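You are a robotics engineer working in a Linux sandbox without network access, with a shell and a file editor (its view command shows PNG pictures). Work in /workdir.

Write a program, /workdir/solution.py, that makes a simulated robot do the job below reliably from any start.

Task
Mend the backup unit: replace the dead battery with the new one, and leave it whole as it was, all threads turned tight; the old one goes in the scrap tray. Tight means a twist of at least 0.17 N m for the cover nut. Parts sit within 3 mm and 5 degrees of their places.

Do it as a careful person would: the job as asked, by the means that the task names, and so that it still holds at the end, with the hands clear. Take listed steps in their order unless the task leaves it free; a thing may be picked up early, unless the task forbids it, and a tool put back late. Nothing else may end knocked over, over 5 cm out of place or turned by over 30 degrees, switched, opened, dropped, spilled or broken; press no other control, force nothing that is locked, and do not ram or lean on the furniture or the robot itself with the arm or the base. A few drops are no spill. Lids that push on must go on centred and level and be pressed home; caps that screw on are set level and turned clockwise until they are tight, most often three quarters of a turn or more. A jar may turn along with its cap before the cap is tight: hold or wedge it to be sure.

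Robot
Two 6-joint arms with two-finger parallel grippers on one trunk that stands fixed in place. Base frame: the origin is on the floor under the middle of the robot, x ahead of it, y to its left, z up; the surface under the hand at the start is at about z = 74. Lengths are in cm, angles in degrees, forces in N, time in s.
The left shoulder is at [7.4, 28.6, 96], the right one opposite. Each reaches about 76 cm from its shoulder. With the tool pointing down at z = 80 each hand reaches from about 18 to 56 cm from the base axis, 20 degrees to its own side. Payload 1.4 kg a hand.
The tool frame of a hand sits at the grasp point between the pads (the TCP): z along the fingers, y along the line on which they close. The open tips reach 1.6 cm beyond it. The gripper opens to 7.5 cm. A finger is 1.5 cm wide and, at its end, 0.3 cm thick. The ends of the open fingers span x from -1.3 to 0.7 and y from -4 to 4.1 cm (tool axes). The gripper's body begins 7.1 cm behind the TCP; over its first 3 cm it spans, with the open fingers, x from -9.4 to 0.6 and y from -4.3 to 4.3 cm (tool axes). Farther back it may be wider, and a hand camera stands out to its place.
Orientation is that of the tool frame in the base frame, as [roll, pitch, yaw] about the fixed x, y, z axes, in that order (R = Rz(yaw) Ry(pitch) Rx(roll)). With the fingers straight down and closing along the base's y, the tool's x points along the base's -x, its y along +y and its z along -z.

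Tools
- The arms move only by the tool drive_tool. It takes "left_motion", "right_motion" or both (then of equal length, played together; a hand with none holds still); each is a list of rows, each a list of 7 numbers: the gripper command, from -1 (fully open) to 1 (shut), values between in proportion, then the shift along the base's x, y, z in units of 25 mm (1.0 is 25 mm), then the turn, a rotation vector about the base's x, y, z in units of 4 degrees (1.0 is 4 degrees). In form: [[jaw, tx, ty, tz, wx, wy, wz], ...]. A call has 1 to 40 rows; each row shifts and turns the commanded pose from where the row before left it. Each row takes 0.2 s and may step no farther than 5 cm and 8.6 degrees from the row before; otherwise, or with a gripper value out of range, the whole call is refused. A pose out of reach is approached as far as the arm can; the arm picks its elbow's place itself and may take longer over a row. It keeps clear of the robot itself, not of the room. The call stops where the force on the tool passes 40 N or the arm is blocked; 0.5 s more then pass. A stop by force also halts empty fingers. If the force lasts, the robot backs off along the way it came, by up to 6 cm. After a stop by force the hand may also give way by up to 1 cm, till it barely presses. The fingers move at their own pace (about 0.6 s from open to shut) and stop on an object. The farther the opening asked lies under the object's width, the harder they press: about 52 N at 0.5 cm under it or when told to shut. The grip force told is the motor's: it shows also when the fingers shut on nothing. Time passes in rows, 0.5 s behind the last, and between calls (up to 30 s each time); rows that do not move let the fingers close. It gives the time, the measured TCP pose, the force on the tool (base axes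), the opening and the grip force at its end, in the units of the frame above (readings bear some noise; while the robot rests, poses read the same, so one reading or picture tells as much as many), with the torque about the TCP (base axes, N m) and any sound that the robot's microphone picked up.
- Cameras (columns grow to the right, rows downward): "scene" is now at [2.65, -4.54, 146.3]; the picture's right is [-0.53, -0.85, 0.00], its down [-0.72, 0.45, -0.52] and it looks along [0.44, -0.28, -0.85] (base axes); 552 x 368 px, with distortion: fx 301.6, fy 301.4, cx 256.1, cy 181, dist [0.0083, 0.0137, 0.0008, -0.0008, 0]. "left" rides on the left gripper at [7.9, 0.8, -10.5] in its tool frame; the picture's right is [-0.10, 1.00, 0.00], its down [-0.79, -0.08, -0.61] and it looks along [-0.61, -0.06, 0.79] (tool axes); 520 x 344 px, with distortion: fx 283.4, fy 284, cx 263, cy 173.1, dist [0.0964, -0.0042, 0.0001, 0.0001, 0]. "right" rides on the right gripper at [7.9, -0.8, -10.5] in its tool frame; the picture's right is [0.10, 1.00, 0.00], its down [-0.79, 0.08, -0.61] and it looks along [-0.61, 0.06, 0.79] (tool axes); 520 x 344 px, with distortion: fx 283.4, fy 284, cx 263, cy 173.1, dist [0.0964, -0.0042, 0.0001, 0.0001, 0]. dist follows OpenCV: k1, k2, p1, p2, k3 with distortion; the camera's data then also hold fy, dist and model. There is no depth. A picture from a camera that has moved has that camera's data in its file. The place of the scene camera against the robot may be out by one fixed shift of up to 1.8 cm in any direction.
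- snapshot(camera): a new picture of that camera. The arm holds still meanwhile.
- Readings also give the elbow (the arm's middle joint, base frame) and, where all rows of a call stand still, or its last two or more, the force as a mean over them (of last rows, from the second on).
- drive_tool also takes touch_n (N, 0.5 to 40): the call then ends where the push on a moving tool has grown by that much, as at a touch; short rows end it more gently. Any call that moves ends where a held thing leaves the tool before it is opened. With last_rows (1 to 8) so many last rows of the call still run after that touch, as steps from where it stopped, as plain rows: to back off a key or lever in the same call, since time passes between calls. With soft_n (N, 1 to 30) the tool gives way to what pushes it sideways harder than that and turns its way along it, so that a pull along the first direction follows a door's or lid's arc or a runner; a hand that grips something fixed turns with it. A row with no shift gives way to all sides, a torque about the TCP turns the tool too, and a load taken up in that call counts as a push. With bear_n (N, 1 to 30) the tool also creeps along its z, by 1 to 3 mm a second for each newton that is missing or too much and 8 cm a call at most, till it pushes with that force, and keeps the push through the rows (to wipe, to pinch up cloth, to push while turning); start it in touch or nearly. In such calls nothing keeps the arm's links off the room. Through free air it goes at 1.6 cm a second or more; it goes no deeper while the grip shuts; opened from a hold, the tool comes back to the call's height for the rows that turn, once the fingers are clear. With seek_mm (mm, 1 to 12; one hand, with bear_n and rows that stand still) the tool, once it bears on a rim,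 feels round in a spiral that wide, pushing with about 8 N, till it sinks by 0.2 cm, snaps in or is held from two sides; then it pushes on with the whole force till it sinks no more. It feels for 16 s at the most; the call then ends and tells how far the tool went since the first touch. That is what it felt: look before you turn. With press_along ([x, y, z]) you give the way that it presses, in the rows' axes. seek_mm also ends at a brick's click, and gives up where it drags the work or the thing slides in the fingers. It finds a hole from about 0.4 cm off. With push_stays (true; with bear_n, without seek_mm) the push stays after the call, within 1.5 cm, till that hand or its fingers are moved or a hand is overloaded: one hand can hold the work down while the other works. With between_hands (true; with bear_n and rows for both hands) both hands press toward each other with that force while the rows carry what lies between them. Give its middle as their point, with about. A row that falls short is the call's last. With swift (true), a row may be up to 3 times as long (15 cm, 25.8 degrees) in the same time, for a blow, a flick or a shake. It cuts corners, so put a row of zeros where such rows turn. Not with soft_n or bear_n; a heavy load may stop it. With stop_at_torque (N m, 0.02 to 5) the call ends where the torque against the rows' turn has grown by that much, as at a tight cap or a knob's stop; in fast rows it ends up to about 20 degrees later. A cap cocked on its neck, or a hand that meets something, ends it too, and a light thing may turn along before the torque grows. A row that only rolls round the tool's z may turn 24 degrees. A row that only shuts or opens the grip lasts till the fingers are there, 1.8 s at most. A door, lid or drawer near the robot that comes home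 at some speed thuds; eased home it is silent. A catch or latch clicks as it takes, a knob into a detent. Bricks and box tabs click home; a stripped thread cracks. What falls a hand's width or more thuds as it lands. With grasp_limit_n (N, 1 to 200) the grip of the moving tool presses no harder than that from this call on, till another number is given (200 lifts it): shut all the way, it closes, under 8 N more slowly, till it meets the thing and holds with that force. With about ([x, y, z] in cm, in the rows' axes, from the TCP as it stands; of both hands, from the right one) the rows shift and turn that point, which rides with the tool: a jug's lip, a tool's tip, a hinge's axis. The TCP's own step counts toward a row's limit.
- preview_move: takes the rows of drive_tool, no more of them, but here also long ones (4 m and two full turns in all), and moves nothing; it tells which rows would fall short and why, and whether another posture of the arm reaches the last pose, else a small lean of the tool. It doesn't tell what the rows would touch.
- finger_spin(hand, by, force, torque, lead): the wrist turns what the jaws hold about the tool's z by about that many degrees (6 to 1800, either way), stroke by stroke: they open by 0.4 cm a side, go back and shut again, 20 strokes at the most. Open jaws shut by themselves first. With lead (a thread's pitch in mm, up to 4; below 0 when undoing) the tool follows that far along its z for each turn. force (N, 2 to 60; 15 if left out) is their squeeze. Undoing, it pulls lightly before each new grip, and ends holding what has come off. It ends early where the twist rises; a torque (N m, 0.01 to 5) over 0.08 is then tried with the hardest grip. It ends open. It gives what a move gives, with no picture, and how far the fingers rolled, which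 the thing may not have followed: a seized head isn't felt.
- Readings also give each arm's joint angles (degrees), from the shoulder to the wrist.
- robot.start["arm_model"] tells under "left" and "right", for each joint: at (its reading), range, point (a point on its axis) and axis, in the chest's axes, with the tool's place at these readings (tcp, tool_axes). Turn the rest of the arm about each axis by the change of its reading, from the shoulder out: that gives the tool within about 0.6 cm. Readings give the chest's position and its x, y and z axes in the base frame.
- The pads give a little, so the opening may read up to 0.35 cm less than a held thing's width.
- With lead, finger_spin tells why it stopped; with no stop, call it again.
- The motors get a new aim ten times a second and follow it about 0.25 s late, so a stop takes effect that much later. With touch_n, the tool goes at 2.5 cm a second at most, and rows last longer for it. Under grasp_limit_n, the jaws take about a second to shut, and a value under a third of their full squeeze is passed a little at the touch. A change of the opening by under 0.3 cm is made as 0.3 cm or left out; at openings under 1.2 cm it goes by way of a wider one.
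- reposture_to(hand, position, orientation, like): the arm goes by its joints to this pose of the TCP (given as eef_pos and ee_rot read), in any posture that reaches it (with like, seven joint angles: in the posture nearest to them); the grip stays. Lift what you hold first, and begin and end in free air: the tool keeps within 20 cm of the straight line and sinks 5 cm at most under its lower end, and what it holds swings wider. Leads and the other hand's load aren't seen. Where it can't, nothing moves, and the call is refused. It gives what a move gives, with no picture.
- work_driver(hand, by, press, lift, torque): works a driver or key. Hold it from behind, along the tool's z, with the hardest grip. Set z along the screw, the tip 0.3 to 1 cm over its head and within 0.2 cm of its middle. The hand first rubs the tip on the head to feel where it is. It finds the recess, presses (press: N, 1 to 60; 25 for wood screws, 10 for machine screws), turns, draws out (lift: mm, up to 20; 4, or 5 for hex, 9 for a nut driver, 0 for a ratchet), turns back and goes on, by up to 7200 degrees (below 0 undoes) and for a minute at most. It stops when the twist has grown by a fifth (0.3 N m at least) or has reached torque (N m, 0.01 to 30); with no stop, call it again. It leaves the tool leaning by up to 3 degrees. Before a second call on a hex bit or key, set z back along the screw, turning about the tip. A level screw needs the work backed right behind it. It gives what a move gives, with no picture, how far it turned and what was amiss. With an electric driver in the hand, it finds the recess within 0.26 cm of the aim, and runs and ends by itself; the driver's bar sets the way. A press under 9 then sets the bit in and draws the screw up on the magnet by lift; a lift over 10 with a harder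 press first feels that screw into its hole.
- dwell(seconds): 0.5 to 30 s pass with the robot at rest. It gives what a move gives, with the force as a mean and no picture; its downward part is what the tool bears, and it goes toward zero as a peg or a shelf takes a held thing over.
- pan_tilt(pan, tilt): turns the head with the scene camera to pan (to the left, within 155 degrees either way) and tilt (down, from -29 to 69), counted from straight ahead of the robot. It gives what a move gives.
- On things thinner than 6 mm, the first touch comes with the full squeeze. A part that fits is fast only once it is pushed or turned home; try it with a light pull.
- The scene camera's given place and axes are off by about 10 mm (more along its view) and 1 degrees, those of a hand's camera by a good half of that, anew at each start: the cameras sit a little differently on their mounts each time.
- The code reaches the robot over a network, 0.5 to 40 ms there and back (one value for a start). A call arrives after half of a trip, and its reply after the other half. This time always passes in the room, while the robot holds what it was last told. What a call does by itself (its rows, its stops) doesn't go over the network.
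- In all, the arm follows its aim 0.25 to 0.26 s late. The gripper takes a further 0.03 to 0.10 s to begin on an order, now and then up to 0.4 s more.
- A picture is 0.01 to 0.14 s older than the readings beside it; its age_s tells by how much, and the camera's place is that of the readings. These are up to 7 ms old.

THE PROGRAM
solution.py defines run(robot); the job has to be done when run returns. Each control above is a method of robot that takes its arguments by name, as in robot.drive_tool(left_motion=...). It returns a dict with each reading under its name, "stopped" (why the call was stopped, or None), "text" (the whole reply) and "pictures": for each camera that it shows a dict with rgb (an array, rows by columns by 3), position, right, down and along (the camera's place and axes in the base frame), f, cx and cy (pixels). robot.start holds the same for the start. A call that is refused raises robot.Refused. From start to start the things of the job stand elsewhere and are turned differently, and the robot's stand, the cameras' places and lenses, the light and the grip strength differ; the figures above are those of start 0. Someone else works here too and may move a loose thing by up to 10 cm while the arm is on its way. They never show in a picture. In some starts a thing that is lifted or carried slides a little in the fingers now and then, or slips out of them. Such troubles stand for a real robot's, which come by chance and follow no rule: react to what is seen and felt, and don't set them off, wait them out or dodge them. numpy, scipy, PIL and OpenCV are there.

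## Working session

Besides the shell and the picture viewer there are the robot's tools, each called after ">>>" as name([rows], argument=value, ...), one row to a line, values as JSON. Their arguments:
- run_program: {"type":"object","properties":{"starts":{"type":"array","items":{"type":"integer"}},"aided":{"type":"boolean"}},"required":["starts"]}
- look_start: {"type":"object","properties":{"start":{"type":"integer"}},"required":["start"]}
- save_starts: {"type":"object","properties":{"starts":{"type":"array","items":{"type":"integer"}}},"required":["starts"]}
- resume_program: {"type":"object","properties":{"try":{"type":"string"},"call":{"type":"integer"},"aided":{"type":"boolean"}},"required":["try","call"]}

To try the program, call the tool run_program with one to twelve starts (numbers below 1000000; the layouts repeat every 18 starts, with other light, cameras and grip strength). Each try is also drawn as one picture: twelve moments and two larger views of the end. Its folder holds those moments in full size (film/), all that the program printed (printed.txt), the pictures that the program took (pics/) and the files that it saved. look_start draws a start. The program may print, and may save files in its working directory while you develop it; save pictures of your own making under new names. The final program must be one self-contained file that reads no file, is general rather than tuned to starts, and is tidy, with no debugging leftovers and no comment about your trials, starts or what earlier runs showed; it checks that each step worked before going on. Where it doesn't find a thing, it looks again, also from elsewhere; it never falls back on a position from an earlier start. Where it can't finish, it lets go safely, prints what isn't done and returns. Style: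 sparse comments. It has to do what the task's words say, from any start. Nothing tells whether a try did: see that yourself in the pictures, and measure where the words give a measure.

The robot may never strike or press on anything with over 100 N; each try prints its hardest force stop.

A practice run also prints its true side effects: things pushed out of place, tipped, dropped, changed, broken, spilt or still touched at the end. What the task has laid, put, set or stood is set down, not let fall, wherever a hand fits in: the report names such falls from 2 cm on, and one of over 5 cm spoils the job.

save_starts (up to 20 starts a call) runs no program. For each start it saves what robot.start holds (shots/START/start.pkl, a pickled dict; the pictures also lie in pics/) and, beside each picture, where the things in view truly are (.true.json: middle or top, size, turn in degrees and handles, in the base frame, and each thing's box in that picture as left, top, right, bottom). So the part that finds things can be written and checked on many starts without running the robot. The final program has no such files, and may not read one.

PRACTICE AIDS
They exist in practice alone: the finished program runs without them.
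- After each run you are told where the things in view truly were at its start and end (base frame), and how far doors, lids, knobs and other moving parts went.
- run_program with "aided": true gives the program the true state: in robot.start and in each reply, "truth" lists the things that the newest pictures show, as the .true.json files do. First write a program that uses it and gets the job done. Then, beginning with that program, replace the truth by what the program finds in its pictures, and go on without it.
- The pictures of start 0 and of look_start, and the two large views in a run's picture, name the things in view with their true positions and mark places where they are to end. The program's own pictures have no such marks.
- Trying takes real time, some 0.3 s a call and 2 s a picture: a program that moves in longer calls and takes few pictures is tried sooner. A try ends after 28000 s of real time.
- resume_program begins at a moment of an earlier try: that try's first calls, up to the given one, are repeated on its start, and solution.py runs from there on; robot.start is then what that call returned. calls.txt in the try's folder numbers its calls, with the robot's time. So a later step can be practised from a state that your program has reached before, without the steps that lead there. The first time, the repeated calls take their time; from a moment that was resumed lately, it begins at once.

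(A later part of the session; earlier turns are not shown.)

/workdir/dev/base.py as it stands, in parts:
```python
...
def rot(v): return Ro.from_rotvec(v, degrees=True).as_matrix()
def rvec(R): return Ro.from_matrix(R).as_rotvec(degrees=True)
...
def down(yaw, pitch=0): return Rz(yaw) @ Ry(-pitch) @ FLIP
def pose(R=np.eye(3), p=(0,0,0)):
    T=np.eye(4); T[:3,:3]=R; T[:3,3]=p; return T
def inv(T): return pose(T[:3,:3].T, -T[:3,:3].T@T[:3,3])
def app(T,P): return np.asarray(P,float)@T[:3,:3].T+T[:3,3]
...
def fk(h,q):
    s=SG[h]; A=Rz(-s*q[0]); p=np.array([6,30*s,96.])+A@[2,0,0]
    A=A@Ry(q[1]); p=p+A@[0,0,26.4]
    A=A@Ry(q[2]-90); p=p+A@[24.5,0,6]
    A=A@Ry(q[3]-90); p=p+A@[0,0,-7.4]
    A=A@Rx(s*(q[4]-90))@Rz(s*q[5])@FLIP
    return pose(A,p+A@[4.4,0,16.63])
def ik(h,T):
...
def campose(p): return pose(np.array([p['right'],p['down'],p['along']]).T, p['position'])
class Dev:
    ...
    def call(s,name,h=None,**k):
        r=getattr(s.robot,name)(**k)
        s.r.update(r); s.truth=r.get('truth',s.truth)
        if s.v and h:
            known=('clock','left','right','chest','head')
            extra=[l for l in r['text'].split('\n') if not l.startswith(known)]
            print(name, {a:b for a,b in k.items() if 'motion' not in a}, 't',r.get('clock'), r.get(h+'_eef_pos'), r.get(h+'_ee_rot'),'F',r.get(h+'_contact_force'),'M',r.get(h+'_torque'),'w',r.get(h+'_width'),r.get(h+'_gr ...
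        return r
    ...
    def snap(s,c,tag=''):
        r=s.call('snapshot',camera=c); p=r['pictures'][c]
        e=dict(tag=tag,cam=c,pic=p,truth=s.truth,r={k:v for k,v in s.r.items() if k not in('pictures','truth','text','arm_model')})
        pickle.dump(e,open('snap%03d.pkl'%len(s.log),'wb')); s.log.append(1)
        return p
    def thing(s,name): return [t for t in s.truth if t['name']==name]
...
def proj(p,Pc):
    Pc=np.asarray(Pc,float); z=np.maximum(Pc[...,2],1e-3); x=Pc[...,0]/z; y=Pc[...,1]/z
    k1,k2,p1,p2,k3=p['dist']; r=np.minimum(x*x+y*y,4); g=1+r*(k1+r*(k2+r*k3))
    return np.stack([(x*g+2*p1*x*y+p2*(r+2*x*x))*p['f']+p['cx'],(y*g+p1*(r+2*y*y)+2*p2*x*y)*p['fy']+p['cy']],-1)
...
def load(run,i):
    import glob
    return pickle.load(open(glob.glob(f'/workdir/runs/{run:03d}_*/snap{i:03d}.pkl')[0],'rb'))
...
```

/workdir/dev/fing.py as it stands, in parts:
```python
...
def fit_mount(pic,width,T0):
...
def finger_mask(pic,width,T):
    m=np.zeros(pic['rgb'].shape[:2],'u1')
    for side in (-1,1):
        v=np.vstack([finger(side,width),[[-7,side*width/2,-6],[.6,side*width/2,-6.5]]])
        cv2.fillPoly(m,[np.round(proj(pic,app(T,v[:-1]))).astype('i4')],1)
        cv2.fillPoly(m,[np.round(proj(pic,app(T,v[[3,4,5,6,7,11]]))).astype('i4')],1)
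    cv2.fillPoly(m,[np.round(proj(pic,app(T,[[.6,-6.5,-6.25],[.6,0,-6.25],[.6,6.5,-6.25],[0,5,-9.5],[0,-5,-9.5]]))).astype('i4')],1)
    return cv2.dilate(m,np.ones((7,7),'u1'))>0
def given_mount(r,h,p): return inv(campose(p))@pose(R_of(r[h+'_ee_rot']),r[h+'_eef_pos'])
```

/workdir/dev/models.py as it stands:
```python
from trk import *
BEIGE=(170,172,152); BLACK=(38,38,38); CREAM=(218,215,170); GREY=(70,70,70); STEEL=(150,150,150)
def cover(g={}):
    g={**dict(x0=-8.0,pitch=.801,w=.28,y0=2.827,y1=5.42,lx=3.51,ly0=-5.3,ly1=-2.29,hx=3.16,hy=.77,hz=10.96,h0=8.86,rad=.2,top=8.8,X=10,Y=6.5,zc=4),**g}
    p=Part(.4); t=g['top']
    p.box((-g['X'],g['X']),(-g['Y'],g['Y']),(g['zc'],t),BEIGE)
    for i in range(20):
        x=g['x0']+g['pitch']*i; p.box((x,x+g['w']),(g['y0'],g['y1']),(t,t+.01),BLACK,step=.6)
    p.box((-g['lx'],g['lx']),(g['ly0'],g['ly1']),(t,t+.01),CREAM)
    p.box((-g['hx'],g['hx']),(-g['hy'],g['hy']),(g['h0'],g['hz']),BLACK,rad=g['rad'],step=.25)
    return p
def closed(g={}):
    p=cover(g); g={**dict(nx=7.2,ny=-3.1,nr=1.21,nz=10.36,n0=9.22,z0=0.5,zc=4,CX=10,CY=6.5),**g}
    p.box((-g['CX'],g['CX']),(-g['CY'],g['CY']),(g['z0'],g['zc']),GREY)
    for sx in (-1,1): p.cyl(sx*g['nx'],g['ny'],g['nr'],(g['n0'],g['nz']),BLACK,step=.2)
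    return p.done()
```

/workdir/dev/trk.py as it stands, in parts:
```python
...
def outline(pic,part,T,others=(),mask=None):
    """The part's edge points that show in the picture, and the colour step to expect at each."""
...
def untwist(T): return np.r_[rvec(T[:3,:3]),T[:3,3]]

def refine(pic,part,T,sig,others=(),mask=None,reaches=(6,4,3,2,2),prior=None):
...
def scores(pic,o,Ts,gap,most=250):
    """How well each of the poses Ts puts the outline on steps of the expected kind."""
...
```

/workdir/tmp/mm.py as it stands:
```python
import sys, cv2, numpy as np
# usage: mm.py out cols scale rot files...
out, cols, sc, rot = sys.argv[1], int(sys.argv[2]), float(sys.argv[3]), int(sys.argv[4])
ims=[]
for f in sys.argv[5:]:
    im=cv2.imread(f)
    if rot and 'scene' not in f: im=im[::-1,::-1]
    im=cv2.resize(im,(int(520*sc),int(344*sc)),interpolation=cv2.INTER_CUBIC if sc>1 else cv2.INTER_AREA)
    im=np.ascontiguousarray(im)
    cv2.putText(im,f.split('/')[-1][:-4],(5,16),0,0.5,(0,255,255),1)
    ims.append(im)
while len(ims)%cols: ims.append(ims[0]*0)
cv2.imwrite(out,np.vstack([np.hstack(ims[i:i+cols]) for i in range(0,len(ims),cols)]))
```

```bash
cd /workdir; cat > dev/arm.py <<'E'
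from base import *
BAND=np.array([.27,.85,.6,.6,.58,.45])
def jacobian(h,q):
    T=fk(h,q); J=np.zeros((6,6))
    for i in range(6):
        U=fk(h,q+1e-3*np.eye(6)[i]); J[:3,i]=(U[:3,3]-T[:3,3])*1e3; J[3:,i]=rvec(U[:3,:3]@T[:3,:3].T)*1e3
    return J
def gap(A,B): return np.r_[B[:3,3]-A[:3,3],rvec(B[:3,:3]@A[:3,:3].T)]
def shifted(T,d): return pose(rot(d[3:])@T[:3,:3],T[:3,3]+d[:3])
def between(A,B,step=2.5,turn=6):
    d=gap(A,B); n=int(max(np.linalg.norm(d[:3])/step,np.linalg.norm(d[3:])/turn))+1
    return [shifted(A,d*u) for u in np.arange(1,n+1)/n]
class Arm:
    def __init__(s,D,h):
        s.D=D; s.h=h; s.cmd=s.T; s.jaw=D.jaw[h]; s.x=np.c_[np.zeros(6),BAND]; s.P=np.tile(np.diag([.3,.15])**2,(6,1,1)); s.lost=False; s.dir=np.zeros(6); s.qc=s.q
    T=property(lambda s:s.D.T(s.h))
    @property
    def q(s):
        q=ik(s.h,s.T); return s.D.q(s.h) if q is None else q
    F=property(lambda s:np.array(s.D.r[s.h+'_contact_force']))
    M=property(lambda s:np.array(s.D.r[s.h+'_torque']))
    width=property(lambda s:s.D.r[s.h+'_width'])
    def send(s,Ts,jaws=None,**k):
        rows=[];poses=[]
        for i,T in enumerate(Ts):
            jaw=s.jaw if jaws is None else jaws[i]
            for U in between(s.cmd,T,4.9,8.5):
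                d=gap(s.cmd,U); rows.append([float(x) for x in (jaw,*(d[:3]/2.5),*(d[3:]/4))]); s.cmd=U; poses.append(U)
        s.jaw=jaw
        for i in range(0,len(rows),40):
            r=s.D.call('drive_tool',s.h,**{s.h+'_motion':rows[i:i+40]},**k)
            if r['stopped'] or {'bear_n','soft_n'}&set(k):
                s.cmd=s.T; s.qc=s.q; s.lost=True
                if r['stopped']: return False
        return True
    def follow(s,qs,free=True,extra=0,still=0,**k):
        start=at=s.q; qc=s.qc; out=[]; moved=np.zeros(6,bool)
        for q in qs:
            go=np.abs(q-at)>.06; s.dir=np.where(go,np.sign(q-at),s.dir); moved|=go
            qc=np.where(go,q-s.x[:,0]+s.dir*s.x[:,1],qc); at=np.where(go,q,at); out.append(fk(s.h,qc+extra))
        s.qc=qc; was=s.lost
        if not s.send(out+out[-1:]*still,**k): return False
        if free:
            e=s.q-qc; size=np.abs(s.q-start).max()
            s.P+=np.diag([.3,.15])**2*min(size/25,1)
            for j in np.flatnonzero(moved):
                H=np.array([1,-s.dir[j]]); r=e[j]-H@s.x[j]
                if (s.q-start)[j]*s.dir[j]<.04 and abs(at-start)[j]<.5 and r*s.dir[j]>0: continue
                K=s.P[j]@H/(H@s.P[j]@H+.12**2); s.x[j]+=K*r; s.P[j]-=np.outer(K,H@s.P[j])
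            s.x[:,1]=np.clip(s.x[:,1],.4*BAND,2*BAND)
        return True
    def line(s,T,step=2.5,turn=6,**k):
        qs=[ik(s.h,U) for U in between(s.T,T,step,turn)]
        assert all(q is not None for q in qs), 'out of reach'
        return s.follow(qs,**k)
    def swing(s,T,**k):
        a,b=s.q,ik(s.h,T); n=int(np.abs(b-a).max()/5)+2
        return s.follow([a+(b-a)*u for u in np.arange(1,n+1)/n],**k)
    def grip(s,width,still=0,**k):
        s.jaw=float(np.clip(1-width/3.75,-1,1)); return s.send([s.cmd]*(1+still),**k)
E
cat > solution.py <<'E'
import sys; sys.path.insert(0,'/workdir/dev')
from arm import *
def run(robot):
    D=Dev(robot,False); rng=np.random.default_rng(0); L=[]
    for h,p in (('left',[50,17,80]),('right',[36,-30,90])):
        A=Arm(D,h); T0=pose(down(0),p); A.grip(0)
        A.swing(pose(down(0),[p[0],p[1],95])); A.line(T0)
        for i in range(10):
            T=shifted(T0,np.r_[rng.normal(size=3)*[1.5,1.5,1],rng.normal(size=3)*2]); s=''
            for k in range(3):
                A.line(T); s+=' |'+' '.join('%5.1f'%x for x in gap(T,A.T)[:3]*10)+' %.1f'%np.linalg.norm(gap(T,A.T)[3:])
            T=shifted(T,np.r_[0,0,-1,0,0,0]); A.line(T); s+=' down '+' '.join('%5.1f'%x for x in gap(T,A.T)[:3]*10)
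            print(s)
        print(A.x.T)
        if h=='left':
            A.line(T0); A.line(pose(down(0),[p[0],p[1],76.2]))
            for d in [[0,0,-z] for z in (0,.3,.6,1,1.5,2,2.5,3)]+[[0,.5,-3],[0,1,-3],[0,-1,-3],[0,0,-3],[1,0,-3],[-1,0,-3],[0,0,-3],[0,0,-2],[0,0,-1],[0,0,0]]:
                A.send([pose(down(0),np.array([p[0],p[1],76.2])+d)],) ; A.send([A.cmd]*3)
                q=D.q(h); J=jacobian(h,q); J[:3]*=.01/np.radians(1)
                print(d,A.T[:3,3],A.F,A.M,ik(h,A.cmd)-q,J.T@np.r_[A.F,A.M])
            A.qc=ik(h,A.cmd); A.line(pose(down(0),[40,30,100]),free=False)
E
```

```text
(no output)
```

>>> run_program(starts=[4], aided=true)

```text
start 4: the program crashed; ended at 1 s after 1 calls; force stops 0; side effects: none; picture: runs/009_start4/film.png
truly, at the start (base frame, cm): backup unit case middle [41.5, 34.4, 78.9], turned -62.0 degrees; new battery middle [56.4, 0.7, 76.8], turned -168.0 degrees; backup unit cover middle [41.5, 34.4, 81.5], turned -62.0 degrees; cover nut middle [35.4, 39.4, 83.6], turned -62.0 degrees; cover nut middle [42.0, 26.6, 83.6], turned -62.0 degrees; scrap tray top [40.5, -16.5, 74.4], turned -88.0 degrees; scrap tray middle [40.5, -16.5, 75.7], turned -88.0 degrees; folded orange t-shirt middle [50.7, -47.7, 76.9], turned -89.0 degrees; folded orange t-shirt middle [52.5, -48.4, 74.9], turned -91.0 degrees
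truly, at the end (base frame, cm): backup unit case middle [41.5, 34.4, 78.9], turned -62.0 degrees; new battery middle [56.4, 0.7, 76.8], turned -168.0 degrees; backup unit cover middle [41.5, 34.4, 81.5], turned -62.0 degrees; cover nut middle [35.4, 39.4, 83.6], turned -62.0 degrees; cover nut middle [42.0, 26.6, 83.6], turned -62.0 degrees; scrap tray top [40.5, -16.5, 74.4], turned -88.0 degrees; scrap tray middle [40.5, -16.5, 75.7], turned -88.0 degrees; folded orange t-shirt middle [50.7, -47.7, 76.9], turned -89.0 degrees; folded orange t-shirt middle [52.5, -48.4, 74.9], turned -91.0 degrees
Traceback (most recent call last):
  File "solution.py", line 7, in run
    A.swing(pose(down(0),[p[0],p[1],95])); A.line(T0)
    ~~~~~~~^^^^^^^^^^^^^^^^^^^^^^^^^^^^^^
  File "/workdir/dev/arm.py", line 57, in swing
    a,b=s.q,ik(s.h,T); n=int(np.abs(b-a).max()/5)+2
                                    ~^~
TypeError: unsupported operand type(s) for -: 'NoneType' and 'float'
```

```bash
cd /workdir; sed -i "s/\[50,17,80\]/[47,14,80]/; s/p\[1\],95\]/p[1],92]/; s/A.line(pose(down(0),\[40,30,100\]),free=False)/A.line(pose(down(0),[47,14,90]),free=False)/" solution.py
```

```text
(no output)
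```

>>> run_program(starts=[4], aided=true)

```text
start 4: the program ran to its end; ended at 111 s after 125 calls; force stops 0; side effects: none; picture: runs/010_start4/film.png
truly, at the start (base frame, cm): backup unit case middle [41.5, 34.4, 78.9], turned -62.0 degrees; new battery middle [56.4, 0.7, 76.8], turned -168.0 degrees; backup unit cover middle [41.5, 34.4, 81.5], turned -62.0 degrees; cover nut middle [35.4, 39.4, 83.6], turned -62.0 degrees; cover nut middle [42.0, 26.6, 83.6], turned -62.0 degrees; scrap tray top [40.5, -16.5, 74.4], turned -88.0 degrees; scrap tray middle [40.5, -16.5, 75.7], turned -88.0 degrees; folded orange t-shirt middle [50.7, -47.7, 76.9], turned -89.0 degrees; folded orange t-shirt middle [52.5, -48.4, 74.9], turned -91.0 degrees
truly, at the end (base frame, cm): backup unit case middle [41.5, 34.4, 78.9], turned -62.0 degrees; new battery middle [56.4, 0.7, 76.8], turned -168.0 degrees; backup unit cover middle [41.5, 34.4, 81.5], turned -62.0 degrees; cover nut middle [35.4, 39.4, 83.6], turned -62.0 degrees; cover nut middle [42.0, 26.6, 83.6], turned -62.0 degrees; scrap tray top [40.5, -16.5, 74.4], turned -88.0 degrees; scrap tray middle [40.5, -16.5, 75.7], turned -88.0 degrees; folded orange t-shirt middle [50.7, -47.7, 76.9], turned -89.0 degrees; folded orange t-shirt middle [52.5, -48.4, 74.9], turned -91.0 degrees; backup unit leaflet middle [78.5, -0.3, 87.3], turned -107.0 degrees
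-2.41 -0.1  -0.09] [-0.09 -3.12 -0.4   1.37 -0.01 -0.04]
[0, 0.5, -3] [47.23 13.99 75.53] [ 1.2 -1.   8.4] [0.16 0.16 0.03] [-0.45  2.41  1.01 -2.72  0.   -0.55] [ 0.19 -3.64 -1.92  0.18 -0.11  0.07]
[0, 1, -3] [47.28 14.11 75.53] [ 5.1 -3.6  8.7] [0.09 0.13 0.04] [-0.62  2.13  1.59 -2.91  0.8  -0.82] [ 0.63 -4.75 -3.57 -0.96 -0.39  0.21]
[0, -1, -3] [47.15 13.67 75.52] [-5.7  5.3  8.4] [-0.11 -0.11 -0.01] [ 0.83  3.05 -0.41 -2.44  0.    0.53] [-1.24 -2.22  0.64  1.92  0.32 -0.24]
[0, 0, -3] [47.19 13.8  75.56] [ 2.5 -1.3  8. ] [0.12 0.03 0.02] [-0.09  2.3   1.31 -3.31 -0.1  -0.39] [ 0.11 -3.88 -2.42 -0.28 -0.08  0.08]
[1, 0, -3] [47.33 13.94 75.54] [-8.7  2.   7.8] [ 0.03 -0.14  0.06] [-0.27  2.91 -0.38 -3.63  0.   -0.67] [ 0.51 -1.6   1.31  2.36 -0.2  -0.03]
[-1, 0, -3] [47.13 13.72 75.55] [ 6.4 -1.6  7.2] [ 0.05  0.15 -0.05] [ 0.12  1.99  2.2  -2.39  0.    0.02] [-0.34 -4.22 -3.51 -1.18 -0.    0.02]
[0, 0, -3] [47.2  13.85 75.52] [-6.1  1.6  8.3] [ 0.01 -0.01  0.  ] [-0.09  2.8   0.31 -2.41  0.   -0.29] [ 0.33 -2.22  0.5   1.83 -0.2  -0.07]
[0, 0, -2] [47.2  13.88 75.59] [-3.3  0.2  4.1] [-0.01 -0.01  0.03] [-0.09  1.75  0.12 -1.18  0.   -0.29] [ 0.42 -1.1   0.26  0.91 -0.22  0.02]
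[0, 0, -1] [47.16 13.86 75.63] [-2.   0.8  1.2] [ 0.   -0.05  0.  ] [-0.09  0.66 -0.07  0.11  0.   -0.29] [-0.01 -0.12  0.44  0.52  0.01 -0.04]
[0, 0, 0] [46.84 13.99 75.76] [-0.2  0.5 -0.8] [-0.04 -0.03  0.02] [-0.09 -0.28 -0.48  0.65  0.   -0.29] [-0.19  0.37  0.23  0.01  0.05 -0.  ]
 | -1.4  -0.7   0.9 0.4 |  1.8   0.8   0.3 0.5 |  0.5  -0.3  -0.4 0.4 down   0.1   0.5  -0.4
 |  0.0   0.1   0.2 0.5 | -0.3  -0.4   0.1 0.4 |  1.0   0.8   0.6 0.3 down  -0.9   0.6  -1.1
 | -1.2   0.3  -2.0 0.5 | -0.2  -0.0   0.4 0.2 |  0.9  -0.0   0.3 0.2 down   0.5  -0.2   0.8
 |  1.0  -0.0   0.0 0.2 | -2.7   0.7   0.1 0.5 |  0.2  -1.3  -0.5 0.1 down  -0.1   0.2  -0.6
 |  0.1  -0.3   1.4 0.4 | -0.0   0.0   0.9 0.3 |  0.3  -0.1  -1.2 0.2 down  -0.2   0.3  -0.3
 | -0.5   1.2   0.2 0.3 |  0.7  -0.1  -0.4 0.2 |  1.6   1.0  -0.2 0.2 down  -0.8   0.2   1.3
 | -0.1   1.2  -0.4 0.4 |  0.6   0.1  -0.3 0.1 | -1.8   0.4  -0.4 0.5 down   0.5  -1.7   1.6
 |  2.8  -0.9  -0.3 0.7 | -0.8  -0.1   0.2 0.4 | -0.7  -0.4  -0.7 0.2 down  -0.2   0.6  -1.1
 | -0.8  -1.7   0.7 0.2 | -0.8   0.7   0.2 0.2 | -0.3   0.3   0.0 0.2 down  -0.1  -0.2  -0.6
 | -0.9   1.2   0.5 0.2 |  2.3   0.3   0.2 0.5 |  0.5  -0.9  -0.1 0.2 down  -1.0   1.0  -0.9
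[[ 0.13  0.07  0.21 -0.04  0.08  0.08]
 [ 0.14  0.69  0.5   0.37  0.27  0.33]]
```

```bash
cd /workdir; cat runs/010_start4/printed.txt
```

```text
 | -0.4  -0.5  -3.7 0.4 |  2.4   0.2   4.6 0.8 | -2.0   0.6  -0.0 0.6 down   0.2  -0.5   0.7
 | -0.1   3.9  -2.7 0.6 |  2.1   0.4   4.0 0.4 |  1.1  -0.8   0.6 0.3 down   0.1   0.9   0.8
 | -0.3  -1.7   1.4 0.4 | -0.7   0.5  -0.6 0.3 | -0.3  -0.2   0.5 0.3 down  -0.0  -0.3   1.7
 | -1.4  -2.3  -1.1 0.3 |  0.0   0.4  -0.8 0.2 | -2.1   0.6   0.5 0.6 down  -0.3   1.6   1.4
 | -2.1   2.2  -3.3 0.7 |  2.2  -0.5   1.8 0.4 |  0.7  -0.7   0.3 0.2 down   1.6  -1.9   3.2
 | -2.1  -0.8  -3.1 0.6 |  0.0  -0.2   1.3 0.2 |  0.2  -0.6  -1.3 0.2 down  -2.0  -0.1  -1.1
 |  0.7   1.5  -0.0 0.1 |  0.0  -0.7   0.3 0.2 | -0.4   1.9  -1.1 0.5 down   0.1  -0.9   0.4
 | -0.3  -0.7   0.1 0.5 |  0.8   0.6  -0.4 0.2 | -0.3  -0.8  -2.6 0.2 down  -2.5   1.2  -2.2
 |  2.2  -1.2   2.8 0.3 |  1.1  -0.7   2.0 0.4 | -0.5   0.7  -2.6 0.4 down  -1.0   1.2  -2.0
 |  0.1  -1.1   5.5 0.9 | -1.7   1.1  -4.0 0.8 | -1.6   0.6  -3.1 0.6 down   4.0  -1.7   3.7
[[ 0.14 -0.25  0.65 -0.54  0.08  0.15]
 [ 0.11  0.93  0.42  0.3   0.53  0.33]]
[0, 0, 0] [47.06 13.96 76.15] [ 1.8 -2.1  1.4] [-0.03  0.02  0.03] [-0.09 -0.18  0.22  0.05 -0.1  -0.09] [ 0.54 -1.06 -1.06 -0.51 -0.28  0.12]
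[0, 0, -0.3] [47.09 13.97 76.12] [ 2.8 -1.   0.6] [ 0.02  0.05 -0.02] [ 0.01  0.13  0.36 -0.28 -0.1  -0.09] [-0.02 -0.79 -1.05 -0.64 -0.01  0.02]
[0, 0, -0.6] [47.1  13.98 75.95] [ 1.8 -0.7  0.8] [0.   0.05 0.03] [ 0.01  0.44  0.08 -0.22 -0.1  -0.09] [-0.03 -0.68 -0.75 -0.38 -0.04  0.06]
[0, 0, -1] [47.18 13.92 75.82] [ 1.8 -0.2  1.8] [0.01 0.05 0.01] [ 0.01  0.86  0.03 -0.29 -0.1  -0.09] [-0.22 -1.06 -0.89 -0.3   0.04  0.02]
[0, 0, -1.5] [47.23 13.94 75.61] [0.  0.2 2.9] [ 0.03  0.02 -0.02] [ 0.01  1.2  -0.01 -0.49 -0.1  -0.09] [-0.06 -1.18 -0.51  0.16  0.01 -0.03]
[0, 0, -2] [47.22 13.91 75.59] [1.4 0.  5.7] [ 0.03  0.03 -0.01] [-0.09  1.75  0.12 -1.08 -0.1  -0.09] [-0.22 -2.64 -1.52 -0.06  0.01 -0.01]
[0, 0, -2.5] [47.22 13.91 75.56] [0.  1.2 6.2] [ 0.07  0.06 -0.07] [-0.09  2.32  0.23 -1.75 -0.1  -0.09] [-0.42 -2.46 -0.99  0.41  0.14 -0.12]
[0, 0, -3] [47.2  13.88 75.54] [-4.   1.7  9.4] [ 0.06 -0.06  0.03] [-0.09  2.8   0.31 -2.41 -0.1  -0.09] [-0.09 -3.12 -0.4   1.37 -0.01 -0.04]
[0, 0.5, -3] [47.23 13.99 75.53] [ 1.2 -1.   8.4] [0.16 0.16 0.03] [-0.45  2.41  1.01 -2.72  0.   -0.55] [ 0.19 -3.64 -1.92  0.18 -0.11  0.07]
[0, 1, -3] [47.28 14.11 75.53] [ 5.1 -3.6  8.7] [0.09 0.13 0.04] [-0.62  2.13  1.59 -2.91  0.8  -0.82] [ 0.63 -4.75 -3.57 -0.96 -0.39  0.21]
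[0, -1, -3] [47.15 13.67 75.52] [-5.7  5.3  8.4] [-0.11 -0.11 -0.01] [ 0.83  3.05 -0.41 -2.44  0.    0.53] [-1.24 -2.22  0.64  1.92  0.32 -0.24]
[0, 0, -3] [47.19 13.8  75.56] [ 2.5 -1.3  8. ] [0.12 0.03 0.02] [-0.09  2.3   1.31 -3.31 -0.1  -0.39] [ 0.11 -3.88 -2.42 -0.28 -0.08  0.08]
[1, 0, -3] [47.33 13.94 75.54] [-8.7  2.   7.8] [ 0.03 -0.14  0.06] [-0.27  2.91 -0.38 -3.63  0.   -0.67] [ 0.51 -1.6   1.31  2.36 -0.2  -0.03]
[-1, 0, -3] [47.13 13.72 75.55] [ 6.4 -1.6  7.2] [ 0.05  0.15 -0.05] [ 0.12  1.99  2.2  -2.39  0.    0.02] [-0.34 -4.22 -3.51 -1.18 -0.    0.02]
[0, 0, -3] [47.2  13.85 75.52] [-6.1  1.6  8.3] [ 0.01 -0.01  0.  ] [-0.09  2.8   0.31 -2.41  0.   -0.29] [ 0.33 -2.22  0.5   1.83 -0.2  -0.07]
[0, 0, -2] [47.2  13.88 75.59] [-3.3  0.2  4.1] [-0.01 -0.01  0.03] [-0.09  1.75  0.12 -1.18  0.   -0.29] [ 0.42 -1.1   0.26  0.91 -0.22  0.02]
[0, 0, -1] [47.16 13.86 75.63] [-2.   0.8  1.2] [ 0.   -0.05  0.  ] [-0.09  0.66 -0.07  0.11  0.   -0.29] [-0.01 -0.12  0.44  0.52  0.01 -0.04]
[0, 0, 0] [46.84 13.99 75.76] [-0.2  0.5 -0.8] [-0.04 -0.03  0.02] [-0.09 -0.28 -0.48  0.65  0.   -0.29] [-0.19  0.37  0.23  0.01  0.05 -0.  ]
 | -1.4  -0.7   0.9 0.4 |  1.8   0.8   0.3 0.5 |  0.5  -0.3  -0.4 0.4 down   0.1   0.5  -0.4
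 |  0.0   0.1   0.2 0.5 | -0.3  -0.4   0.1 0.4 |  1.0   0.8   0.6 0.3 down  -0.9   0.6  -1.1
 | -1.2   0.3  -2.0 0.5 | -0.2  -0.0   0.4 0.2 |  0.9  -0.0   0.3 0.2 down   0.5  -0.2   0.8
 |  1.0  -0.0   0.0 0.2 | -2.7   0.7   0.1 0.5 |  0.2  -1.3  -0.5 0.1 down  -0.1   0.2  -0.6
 |  0.1  -0.3   1.4 0.4 | -0.0   0.0   0.9 0.3 |  0.3  -0.1  -1.2 0.2 down  -0.2   0.3  -0.3
 | -0.5   1.2   0.2 0.3 |  0.7  -0.1  -0.4 0.2 |  1.6   1.0  -0.2 0.2 down  -0.8   0.2   1.3
 | -0.1   1.2  -0.4 0.4 |  0.6   0.1  -0.3 0.1 | -1.8   0.4  -0.4 0.5 down   0.5  -1.7   1.6
 |  2.8  -0.9  -0.3 0.7 | -0.8  -0.1   0.2 0.4 | -0.7  -0.4  -0.7 0.2 down  -0.2   0.6  -1.1
 | -0.8  -1.7   0.7 0.2 | -0.8   0.7   0.2 0.2 | -0.3   0.3   0.0 0.2 down  -0.1  -0.2  -0.6
 | -0.9   1.2   0.5 0.2 |  2.3   0.3   0.2 0.5 |  0.5  -0.9  -0.1 0.2 down  -1.0   1.0  -0.9
[[ 0.13  0.07  0.21 -0.04  0.08  0.08]
 [ 0.14  0.69  0.5   0.37  0.27  0.33]]
```

```bash
cd /workdir; cat > dev/ex.py <<'E'
from arm import *
from models import *
from fing import *
CLOSED=closed()
def true_pose(t,z=74): return pose(Rz(t['yaw']),[*t['centre'][:2],z])
class Eye:
    def __init__(s,A):
        s.A=A; p=A.D.snap(A.h,'mount'); s.M,f=fit_mount(p,A.width,given_mount(A.D.r,A.h,p)); print('mount fit %.2f'%f)
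    def look(s,tag=''):
        p=s.A.D.snap(s.A.h,tag); p['W']=s.A.T@inv(s.M); p['mask']=finger_mask(p,s.A.width,s.M); return p
    def find(s,p,part,U,wide=False,sig=(3,3,3,1,1,1),others=()):
        T=inv(p['W'])@U
        if wide:
            o=outline(p,part,T,others,p['mask']); g=np.arange(-2,2.1,.25)
            Ts=np.array([T]+[T@pose(Rz(a),[x,y,0]) for a in (-4,-2,0,2,4) for x in g for y in g]); T=Ts[scores(p,o,Ts,3).argmax()]
        r=refine(p,part,T,sig,others,p['mask'],(8,6,4,3,2,2)); return p['W']@r['T'],r['fit']
def tool_at(U,p,yaw): return pose(U[:3,:3]@down(yaw),app(U,p))
def yaw_for(h,U,p,roll):
    ys=np.arange(-180,180,1.); qs=[ik(h,tool_at(U,p,y)) for y in ys]
    return ys[np.argmin([999 if q is None else abs(q[5]-roll) for q in qs])]
E
cat > solution.py <<'E'
import sys; sys.path.insert(0,'/workdir/dev')
from ex import *
def run(robot):
    D=Dev(robot,False); h='left'; A=Arm(D,h); U=true_pose(D.thing('backup unit case')[0]); A.grip(4.2); E=Eye(A)
    n=np.array([7.2,-3.1,10.85]); up=np.array([0,0,1.])
    y0=yaw_for(h,U,n,-90)
    A.swing(tool_at(U,n+6*up,y0)); U,f=E.find(E.look(),CLOSED,U,True); print(f,untwist(U))
    for k in range(14):
        A.line(tool_at(U,n+(2 if k==0 else 0)*up,y0)); U,f=E.find(E.look(),CLOSED,U)
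        A.line(tool_at(U,n,y0)); A.line(tool_at(U,n,y0))
        a=app(inv(U),A.T[:3,3]); A.grip(0,grasp_limit_n=30); w=A.width; b=app(inv(U),A.T[:3,3])
        T=tool_at(U,b,y0); s=''
        for a0 in (0,60,120):
            A.follow([ik(h,tool_at(U,[*n[:2],b[2]+.6],y0+a0+x)) for x in range(6,61,6)],free=False)
            s+=' %s %s %.2f'%(app(inv(U),A.T[:3,3]),A.F,A.M[2])
        c=app(inv(U),A.T[:3,3]); V,f=E.find(E.look('turned'),CLOSED,U)
        print(k,D.r['clock'],a,b,w,'|',s,'| seen',app(inv(V),A.T[:3,3]),'%.2f'%f,D.thing('cover nut')[-1]['centre'],D.thing('cover nut')[-1]['yaw'],D.thing('backup unit case')[0]['yaw'],D.r['stopped'])
        if c[2]-b[2]>.55 and k>1: print('free?'); break
        A.follow([A.q+.07*np.sign(ik(h,A.T)-A.qc)],free=False) if 0 else None
        A.send([A.T]); A.qc=A.q; A.grip(4.2); 
        A.follow([ik(h,tool_at(U,[*n[:2],c[2]],y0+x)) for x in range(174,-1,-6)]); n[2]=max(n[2],c[2]-.1)
    A.line(tool_at(U,n+4*up,y0+180),free=False); E.look('up')
E
```

```text
(no output)
```

>>> run_program(starts=[4], aided=true)

```text
start 4: the program ran to its end; ended at 259 s after 159 calls; force stops 0; side effects: ups nut1 is still touched; picture: runs/011_start4/film.png
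truly, at the start (base frame, cm): backup unit case middle [41.5, 34.4, 78.9], turned -62.0 degrees; new battery middle [56.4, 0.7, 76.8], turned -168.0 degrees; backup unit cover middle [41.5, 34.4, 81.5], turned -62.0 degrees; cover nut middle [35.4, 39.4, 83.6], turned -62.0 degrees; cover nut middle [42.0, 26.6, 83.6], turned -62.0 degrees; scrap tray top [40.5, -16.5, 74.4], turned -88.0 degrees; scrap tray middle [40.5, -16.5, 75.7], turned -88.0 degrees; folded orange t-shirt middle [50.7, -47.7, 76.9], turned -89.0 degrees; folded orange t-shirt middle [52.5, -48.4, 74.9], turned -91.0 degrees
truly, at the end (base frame, cm): backup unit case middle [41.5, 34.4, 78.9], turned -62.0 degrees; new battery middle [56.4, 0.7, 76.8], turned -168.0 degrees; backup unit cover middle [41.5, 34.4, 81.5], turned -62.0 degrees; cover nut middle [35.4, 39.3, 83.6], turned -62.0 degrees; cover nut middle [42.2, 26.5, 88.2], turned 98.0 degrees; scrap tray top [40.5, -16.5, 74.4], turned -88.0 degrees; scrap tray middle [40.5, -16.5, 75.7], turned -88.0 degrees; folded orange t-shirt middle [50.7, -47.7, 76.9], turned -89.0 degrees; folded orange t-shirt middle [52.5, -48.4, 74.9], turned -91.0 degrees; backup unit leaflet middle [78.5, -0.3, 87.3], turned -107.0 degrees
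[ 7.28 -3.14 10.77] 2.2 |  [ 7.23 -3.   10.8 ] [-1.5  0.7  0.1] -0.06 [ 7.19 -2.84 10.75] [11.3 -0.1 -2.4] -0.09 [ 7.1  -2.93 10.72] [ 8.9  0.6 -4.6] -0.12 | seen [ 7.13 -3.   10.74] 0.87 [42.0, 26.6, 83.8] -79.0 -62.0 None
4 97.4 [ 7.26 -3.09 10.76] [ 7.25 -3.08 10.71] 2.17 |  [ 7.1  -3.09 10.74] [-5.4  1.3 -4.4] -0.10 [ 7.14 -3.08 10.71] [ 2.1  1.  -4.4] -0.11 [ 7.08 -2.99 10.67] [ 6.5  0.1 -3.9] -0.10 | seen [ 7.23 -3.1  10.78] 0.86 [42.0, 26.6, 83.8] 100.0 -62.0 None
5 117.5 [ 7.11 -3.18 10.74] [ 7.18 -3.   10.84] 2.17 |  [ 7.26 -3.18 10.87] [ 2.3  0.2 -3.7] -0.05 [ 7.21 -3.1  10.87] [10.9 -0.3 -3.5] -0.11 [ 7.26 -3.01 10.82] [ 7.1  0.2 -4.7] -0.07 | seen [ 7.32 -3.16 10.86] 0.87 [42.1, 26.6, 83.8] -80.0 -62.0 None
6 137.4 [ 7.29 -3.04 10.95] [ 7.29 -3.07 11.12] 2.17 |  [ 7.16 -3.06 11.09] [-1.4  1.7 -0.1] -0.03 [ 7.19 -2.96 11.08] [ 7.1  0.7 -2.5] -0.06 [ 7.12 -2.99 11.02] [ 6.1  0.4 -2.3] -0.06 | seen [ 7.22 -3.06 11.05] 0.85 [42.1, 26.6, 83.9] 100.0 -62.0 None
7 157.6 [ 7.2  -3.07 10.86] [ 7.2  -3.03 10.86] 2.17 |  [ 7.11 -3.08 10.84] [-5.5  1.2  0.1] -0.09 [ 7.2  -3.02 10.83] [ 7.7  0.5 -2.5] -0.11 [ 7.2  -2.99 10.79] [ 8.5  0.6 -4. ] -0.11 | seen [ 7.29 -3.13 10.82] 0.87 [42.1, 26.6, 83.9] -80.0 -62.0 None
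8 177.9 [ 7.14 -3.23 10.91] [ 7.34 -3.1  10.9 ] 2.17 |  [ 7.16 -3.04 10.89] [-3.4  2.   0.2] -0.09 [ 7.18 -2.92 10.86] [ 4.   0.8 -3.2] -0.07 [ 7.12 -2.94 10.81] [ 4.3  0.8 -2.1] -0.03 | seen [ 7.2  -3.04 10.92] 0.85 [42.1, 26.6, 84.0] 100.0 -62.0 None
9 197.7 [ 7.1  -3.13 10.94] [ 7.21 -3.05 11.01] 2.17 |  [ 7.26 -3.07 11.02] [1.1 0.1 0.1] -0.08 [ 7.21 -2.94 10.97] [ 6.1 -0.1  0.3] -0.08 [ 7.22 -2.99 10.94] [10.   1.6 -1. ] -0.09 | seen [ 7.22 -3.07 11.34] 0.87 [42.1, 26.6, 84.0] -81.0 -62.0 None
10 217.5 [ 7.27 -2.99 10.82] [ 7.26 -3.05 10.99] 2.17 |  [ 7.25 -3.1  10.99] [-2.2  0.4 -0.3] -0.08 [ 7.22 -3.02 10.98] [ 7.8 -0.7  1.1] -0.08 [ 7.12 -3.02 10.96] [ 0.7 -1.2 -0.4] 0.08 | seen [ 7.26 -3.13 11.55] 0.86 [42.1, 26.6, 84.0] 99.0 -62.0 None
11 237.7 [ 7.22 -3.04 10.75] [ 7.21 -3.14 10.78] 2.17 |  [ 7.14 -3.23 10.8 ] [-4.6 -0.2 -4.2] -0.15 [ 7.2  -3.19 10.79] [ 8.1 -1.8 -2.6] -0.09 [ 7.24 -3.08 10.76] [ 8.5 -0.5 -1.3] -0.08 | seen [ 7.32 -3.19 11.48] 0.87 [42.1, 26.6, 84.1] -81.0 -62.0 None
12 257.8 [ 7.26 -3.14 10.9 ] [ 7.22 -3.15 10.85] 2.17 |  [ 7.34 -3.08 11.51] [-0.4 -0.3 -0.4] -0.08 [ 7.28 -3.07 11.42] [ 6.6 -0.6  0.4] -0.07 [ 7.37 -3.16 11.41] [5.  0.1 0.6] -0.07 | seen [ 7.83 -2.9  11.57] 0.49 [42.2, 26.4, 84.8] 98.0 -62.0 None
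free?
```

```bash
cd /workdir; head -6 runs/011_start4/printed.txt; ls runs/011_start4/pics/*.png | wc -l; cd runs/011_start4/pics; python /workdir/tmp/mm.py /workdir/tmp/a.png 3 1 1 $(ls *left.png | sed -n '4p;5p;22p;25p;28p;30p')
```

```text
mount fit 0.89
0.8304931697443725 [  0.94   0.62 -62.34  41.52  34.59  74.06]
0 17.4 [ 7.11 -3.06 10.82] [ 7.11 -3.02 10.83] 2.27 |  [ 7.02 -3.09 10.84] [-4.4  1.1 -2.2] -0.09 [ 7.04 -3.   10.83] [ 6.9 -1.4 -1.4] -0.07 [ 7.04 -2.98 10.76] [ 1.8 -0.5 -0.5] 0.01 | seen [ 7.22 -3.1  10.83] 0.94 [42.0, 26.6, 83.6] 115.0 -62.0 None
1 37.2 [ 7.16 -3.03 10.94] [ 7.19 -3.13 10.95] 2.27 |  [ 7.02 -3.14 10.99] [-6.9  2.1 -4.7] -0.07 [ 7.1  -3.04 11.  ] [ 8.7 -0.8 -2.7] -0.09 [ 7.1  -3.06 10.95] [ 7.2  0.6 -3.2] -0.08 | seen [ 7.24 -3.12 11.03] 0.93 [42.0, 26.6, 83.7] -68.0 -62.0 None
2 57.2 [ 7.24 -3.06 10.83] [ 7.21 -3.13 10.85] 2.24 |  [ 7.14 -3.13 10.85] [-6.2  1.5  0. ] -0.04 [ 7.16 -3.02 10.82] [ 9.2 -0.7 -2.9] -0.04 [ 7.06 -3.   10.76] [ 4.9  0.2 -2.6] 0.00 | seen [ 7.21 -3.08 10.83] 0.90 [42.0, 26.6, 83.7] 105.0 -62.0 None
3 77.3 [ 7.11 -3.28 10.69] [ 7.28 -3.14 10.77] 2.2 |  [ 7.23 -3.   10.8 ] [-1.5  0.7  0.1] -0.06 [ 7.19 -2.84 10.75] [11.3 -0.1 -2.4] -0.09 [ 7.1  -2.93 10.72] [ 8.9  0.6 -4.6] -0.12 | seen [ 7.13 -3.   10.74] 0.87 [42.0, 26.6, 83.8] -79.0 -62.0 None
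32
```

View /workdir/tmp/a.png

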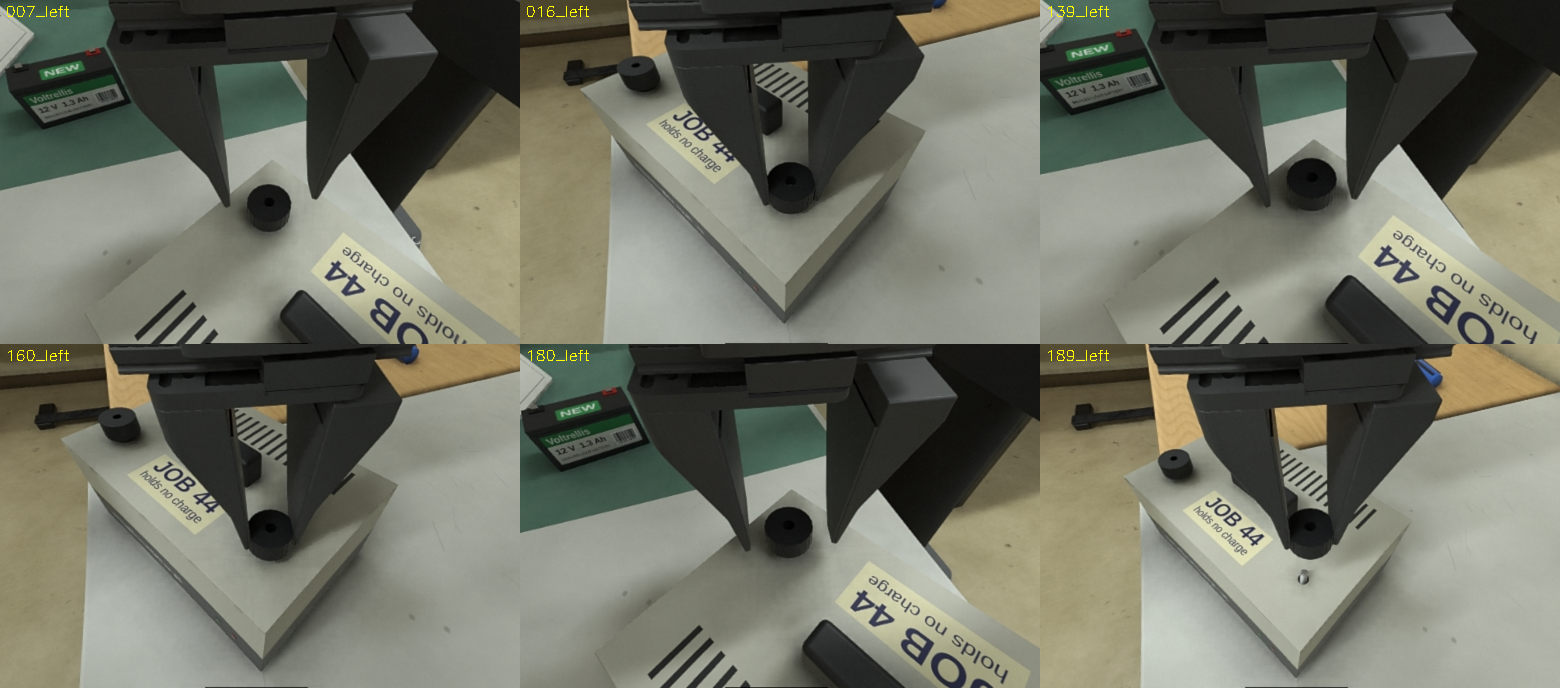

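```bash
cd /workdir; cat > tmp/top.py <<'E'
import sys,glob; sys.path.insert(0,'/workdir/dev')
from base import *
ims=[]
for st in sys.argv[1:]:
    f=f'runs/006_start{st}/snap00{4 if st=="0" else 5}.pkl'
    p=pickle.load(open(f,'rb'))['pic']
    s=3.6; X,Y=np.meshgrid(np.arange(105,0,-1/s),np.arange(70,-70,-1/s),indexing='ij')
    uv=proj(p,app(inv(campose(p)),np.stack([X,Y,X*0+74],-1))).astype('f4')
    im=cv2.remap(p['rgb'],uv[...,0],uv[...,1],cv2.INTER_CUBIC)[:,:,::-1].copy()
    px=lambda x,y:(int((70-y)*s),int((105-x)*s))
    for y in (30,-30): cv2.circle(im,px(6,y),int(52*s),(0,255,255),1)
    for x in range(10,105,10):
        for y in range(-60,70,10): cv2.circle(im,px(x,y),1,(255,0,0) if x!=50 and y!=0 else (0,0,255),-1)
    cv2.putText(im,st,(5,20),0,.7,(0,255,255),2); ims.append(im)
cv2.imwrite('tmp/a.png',np.vstack([np.hstack(ims[i:i+3]) for i in range(0,len(ims),3)]))
E
python tmp/top.py 0 1 2 3 5 7 8 10 11 14 15 17
```

```text
(no output)
```

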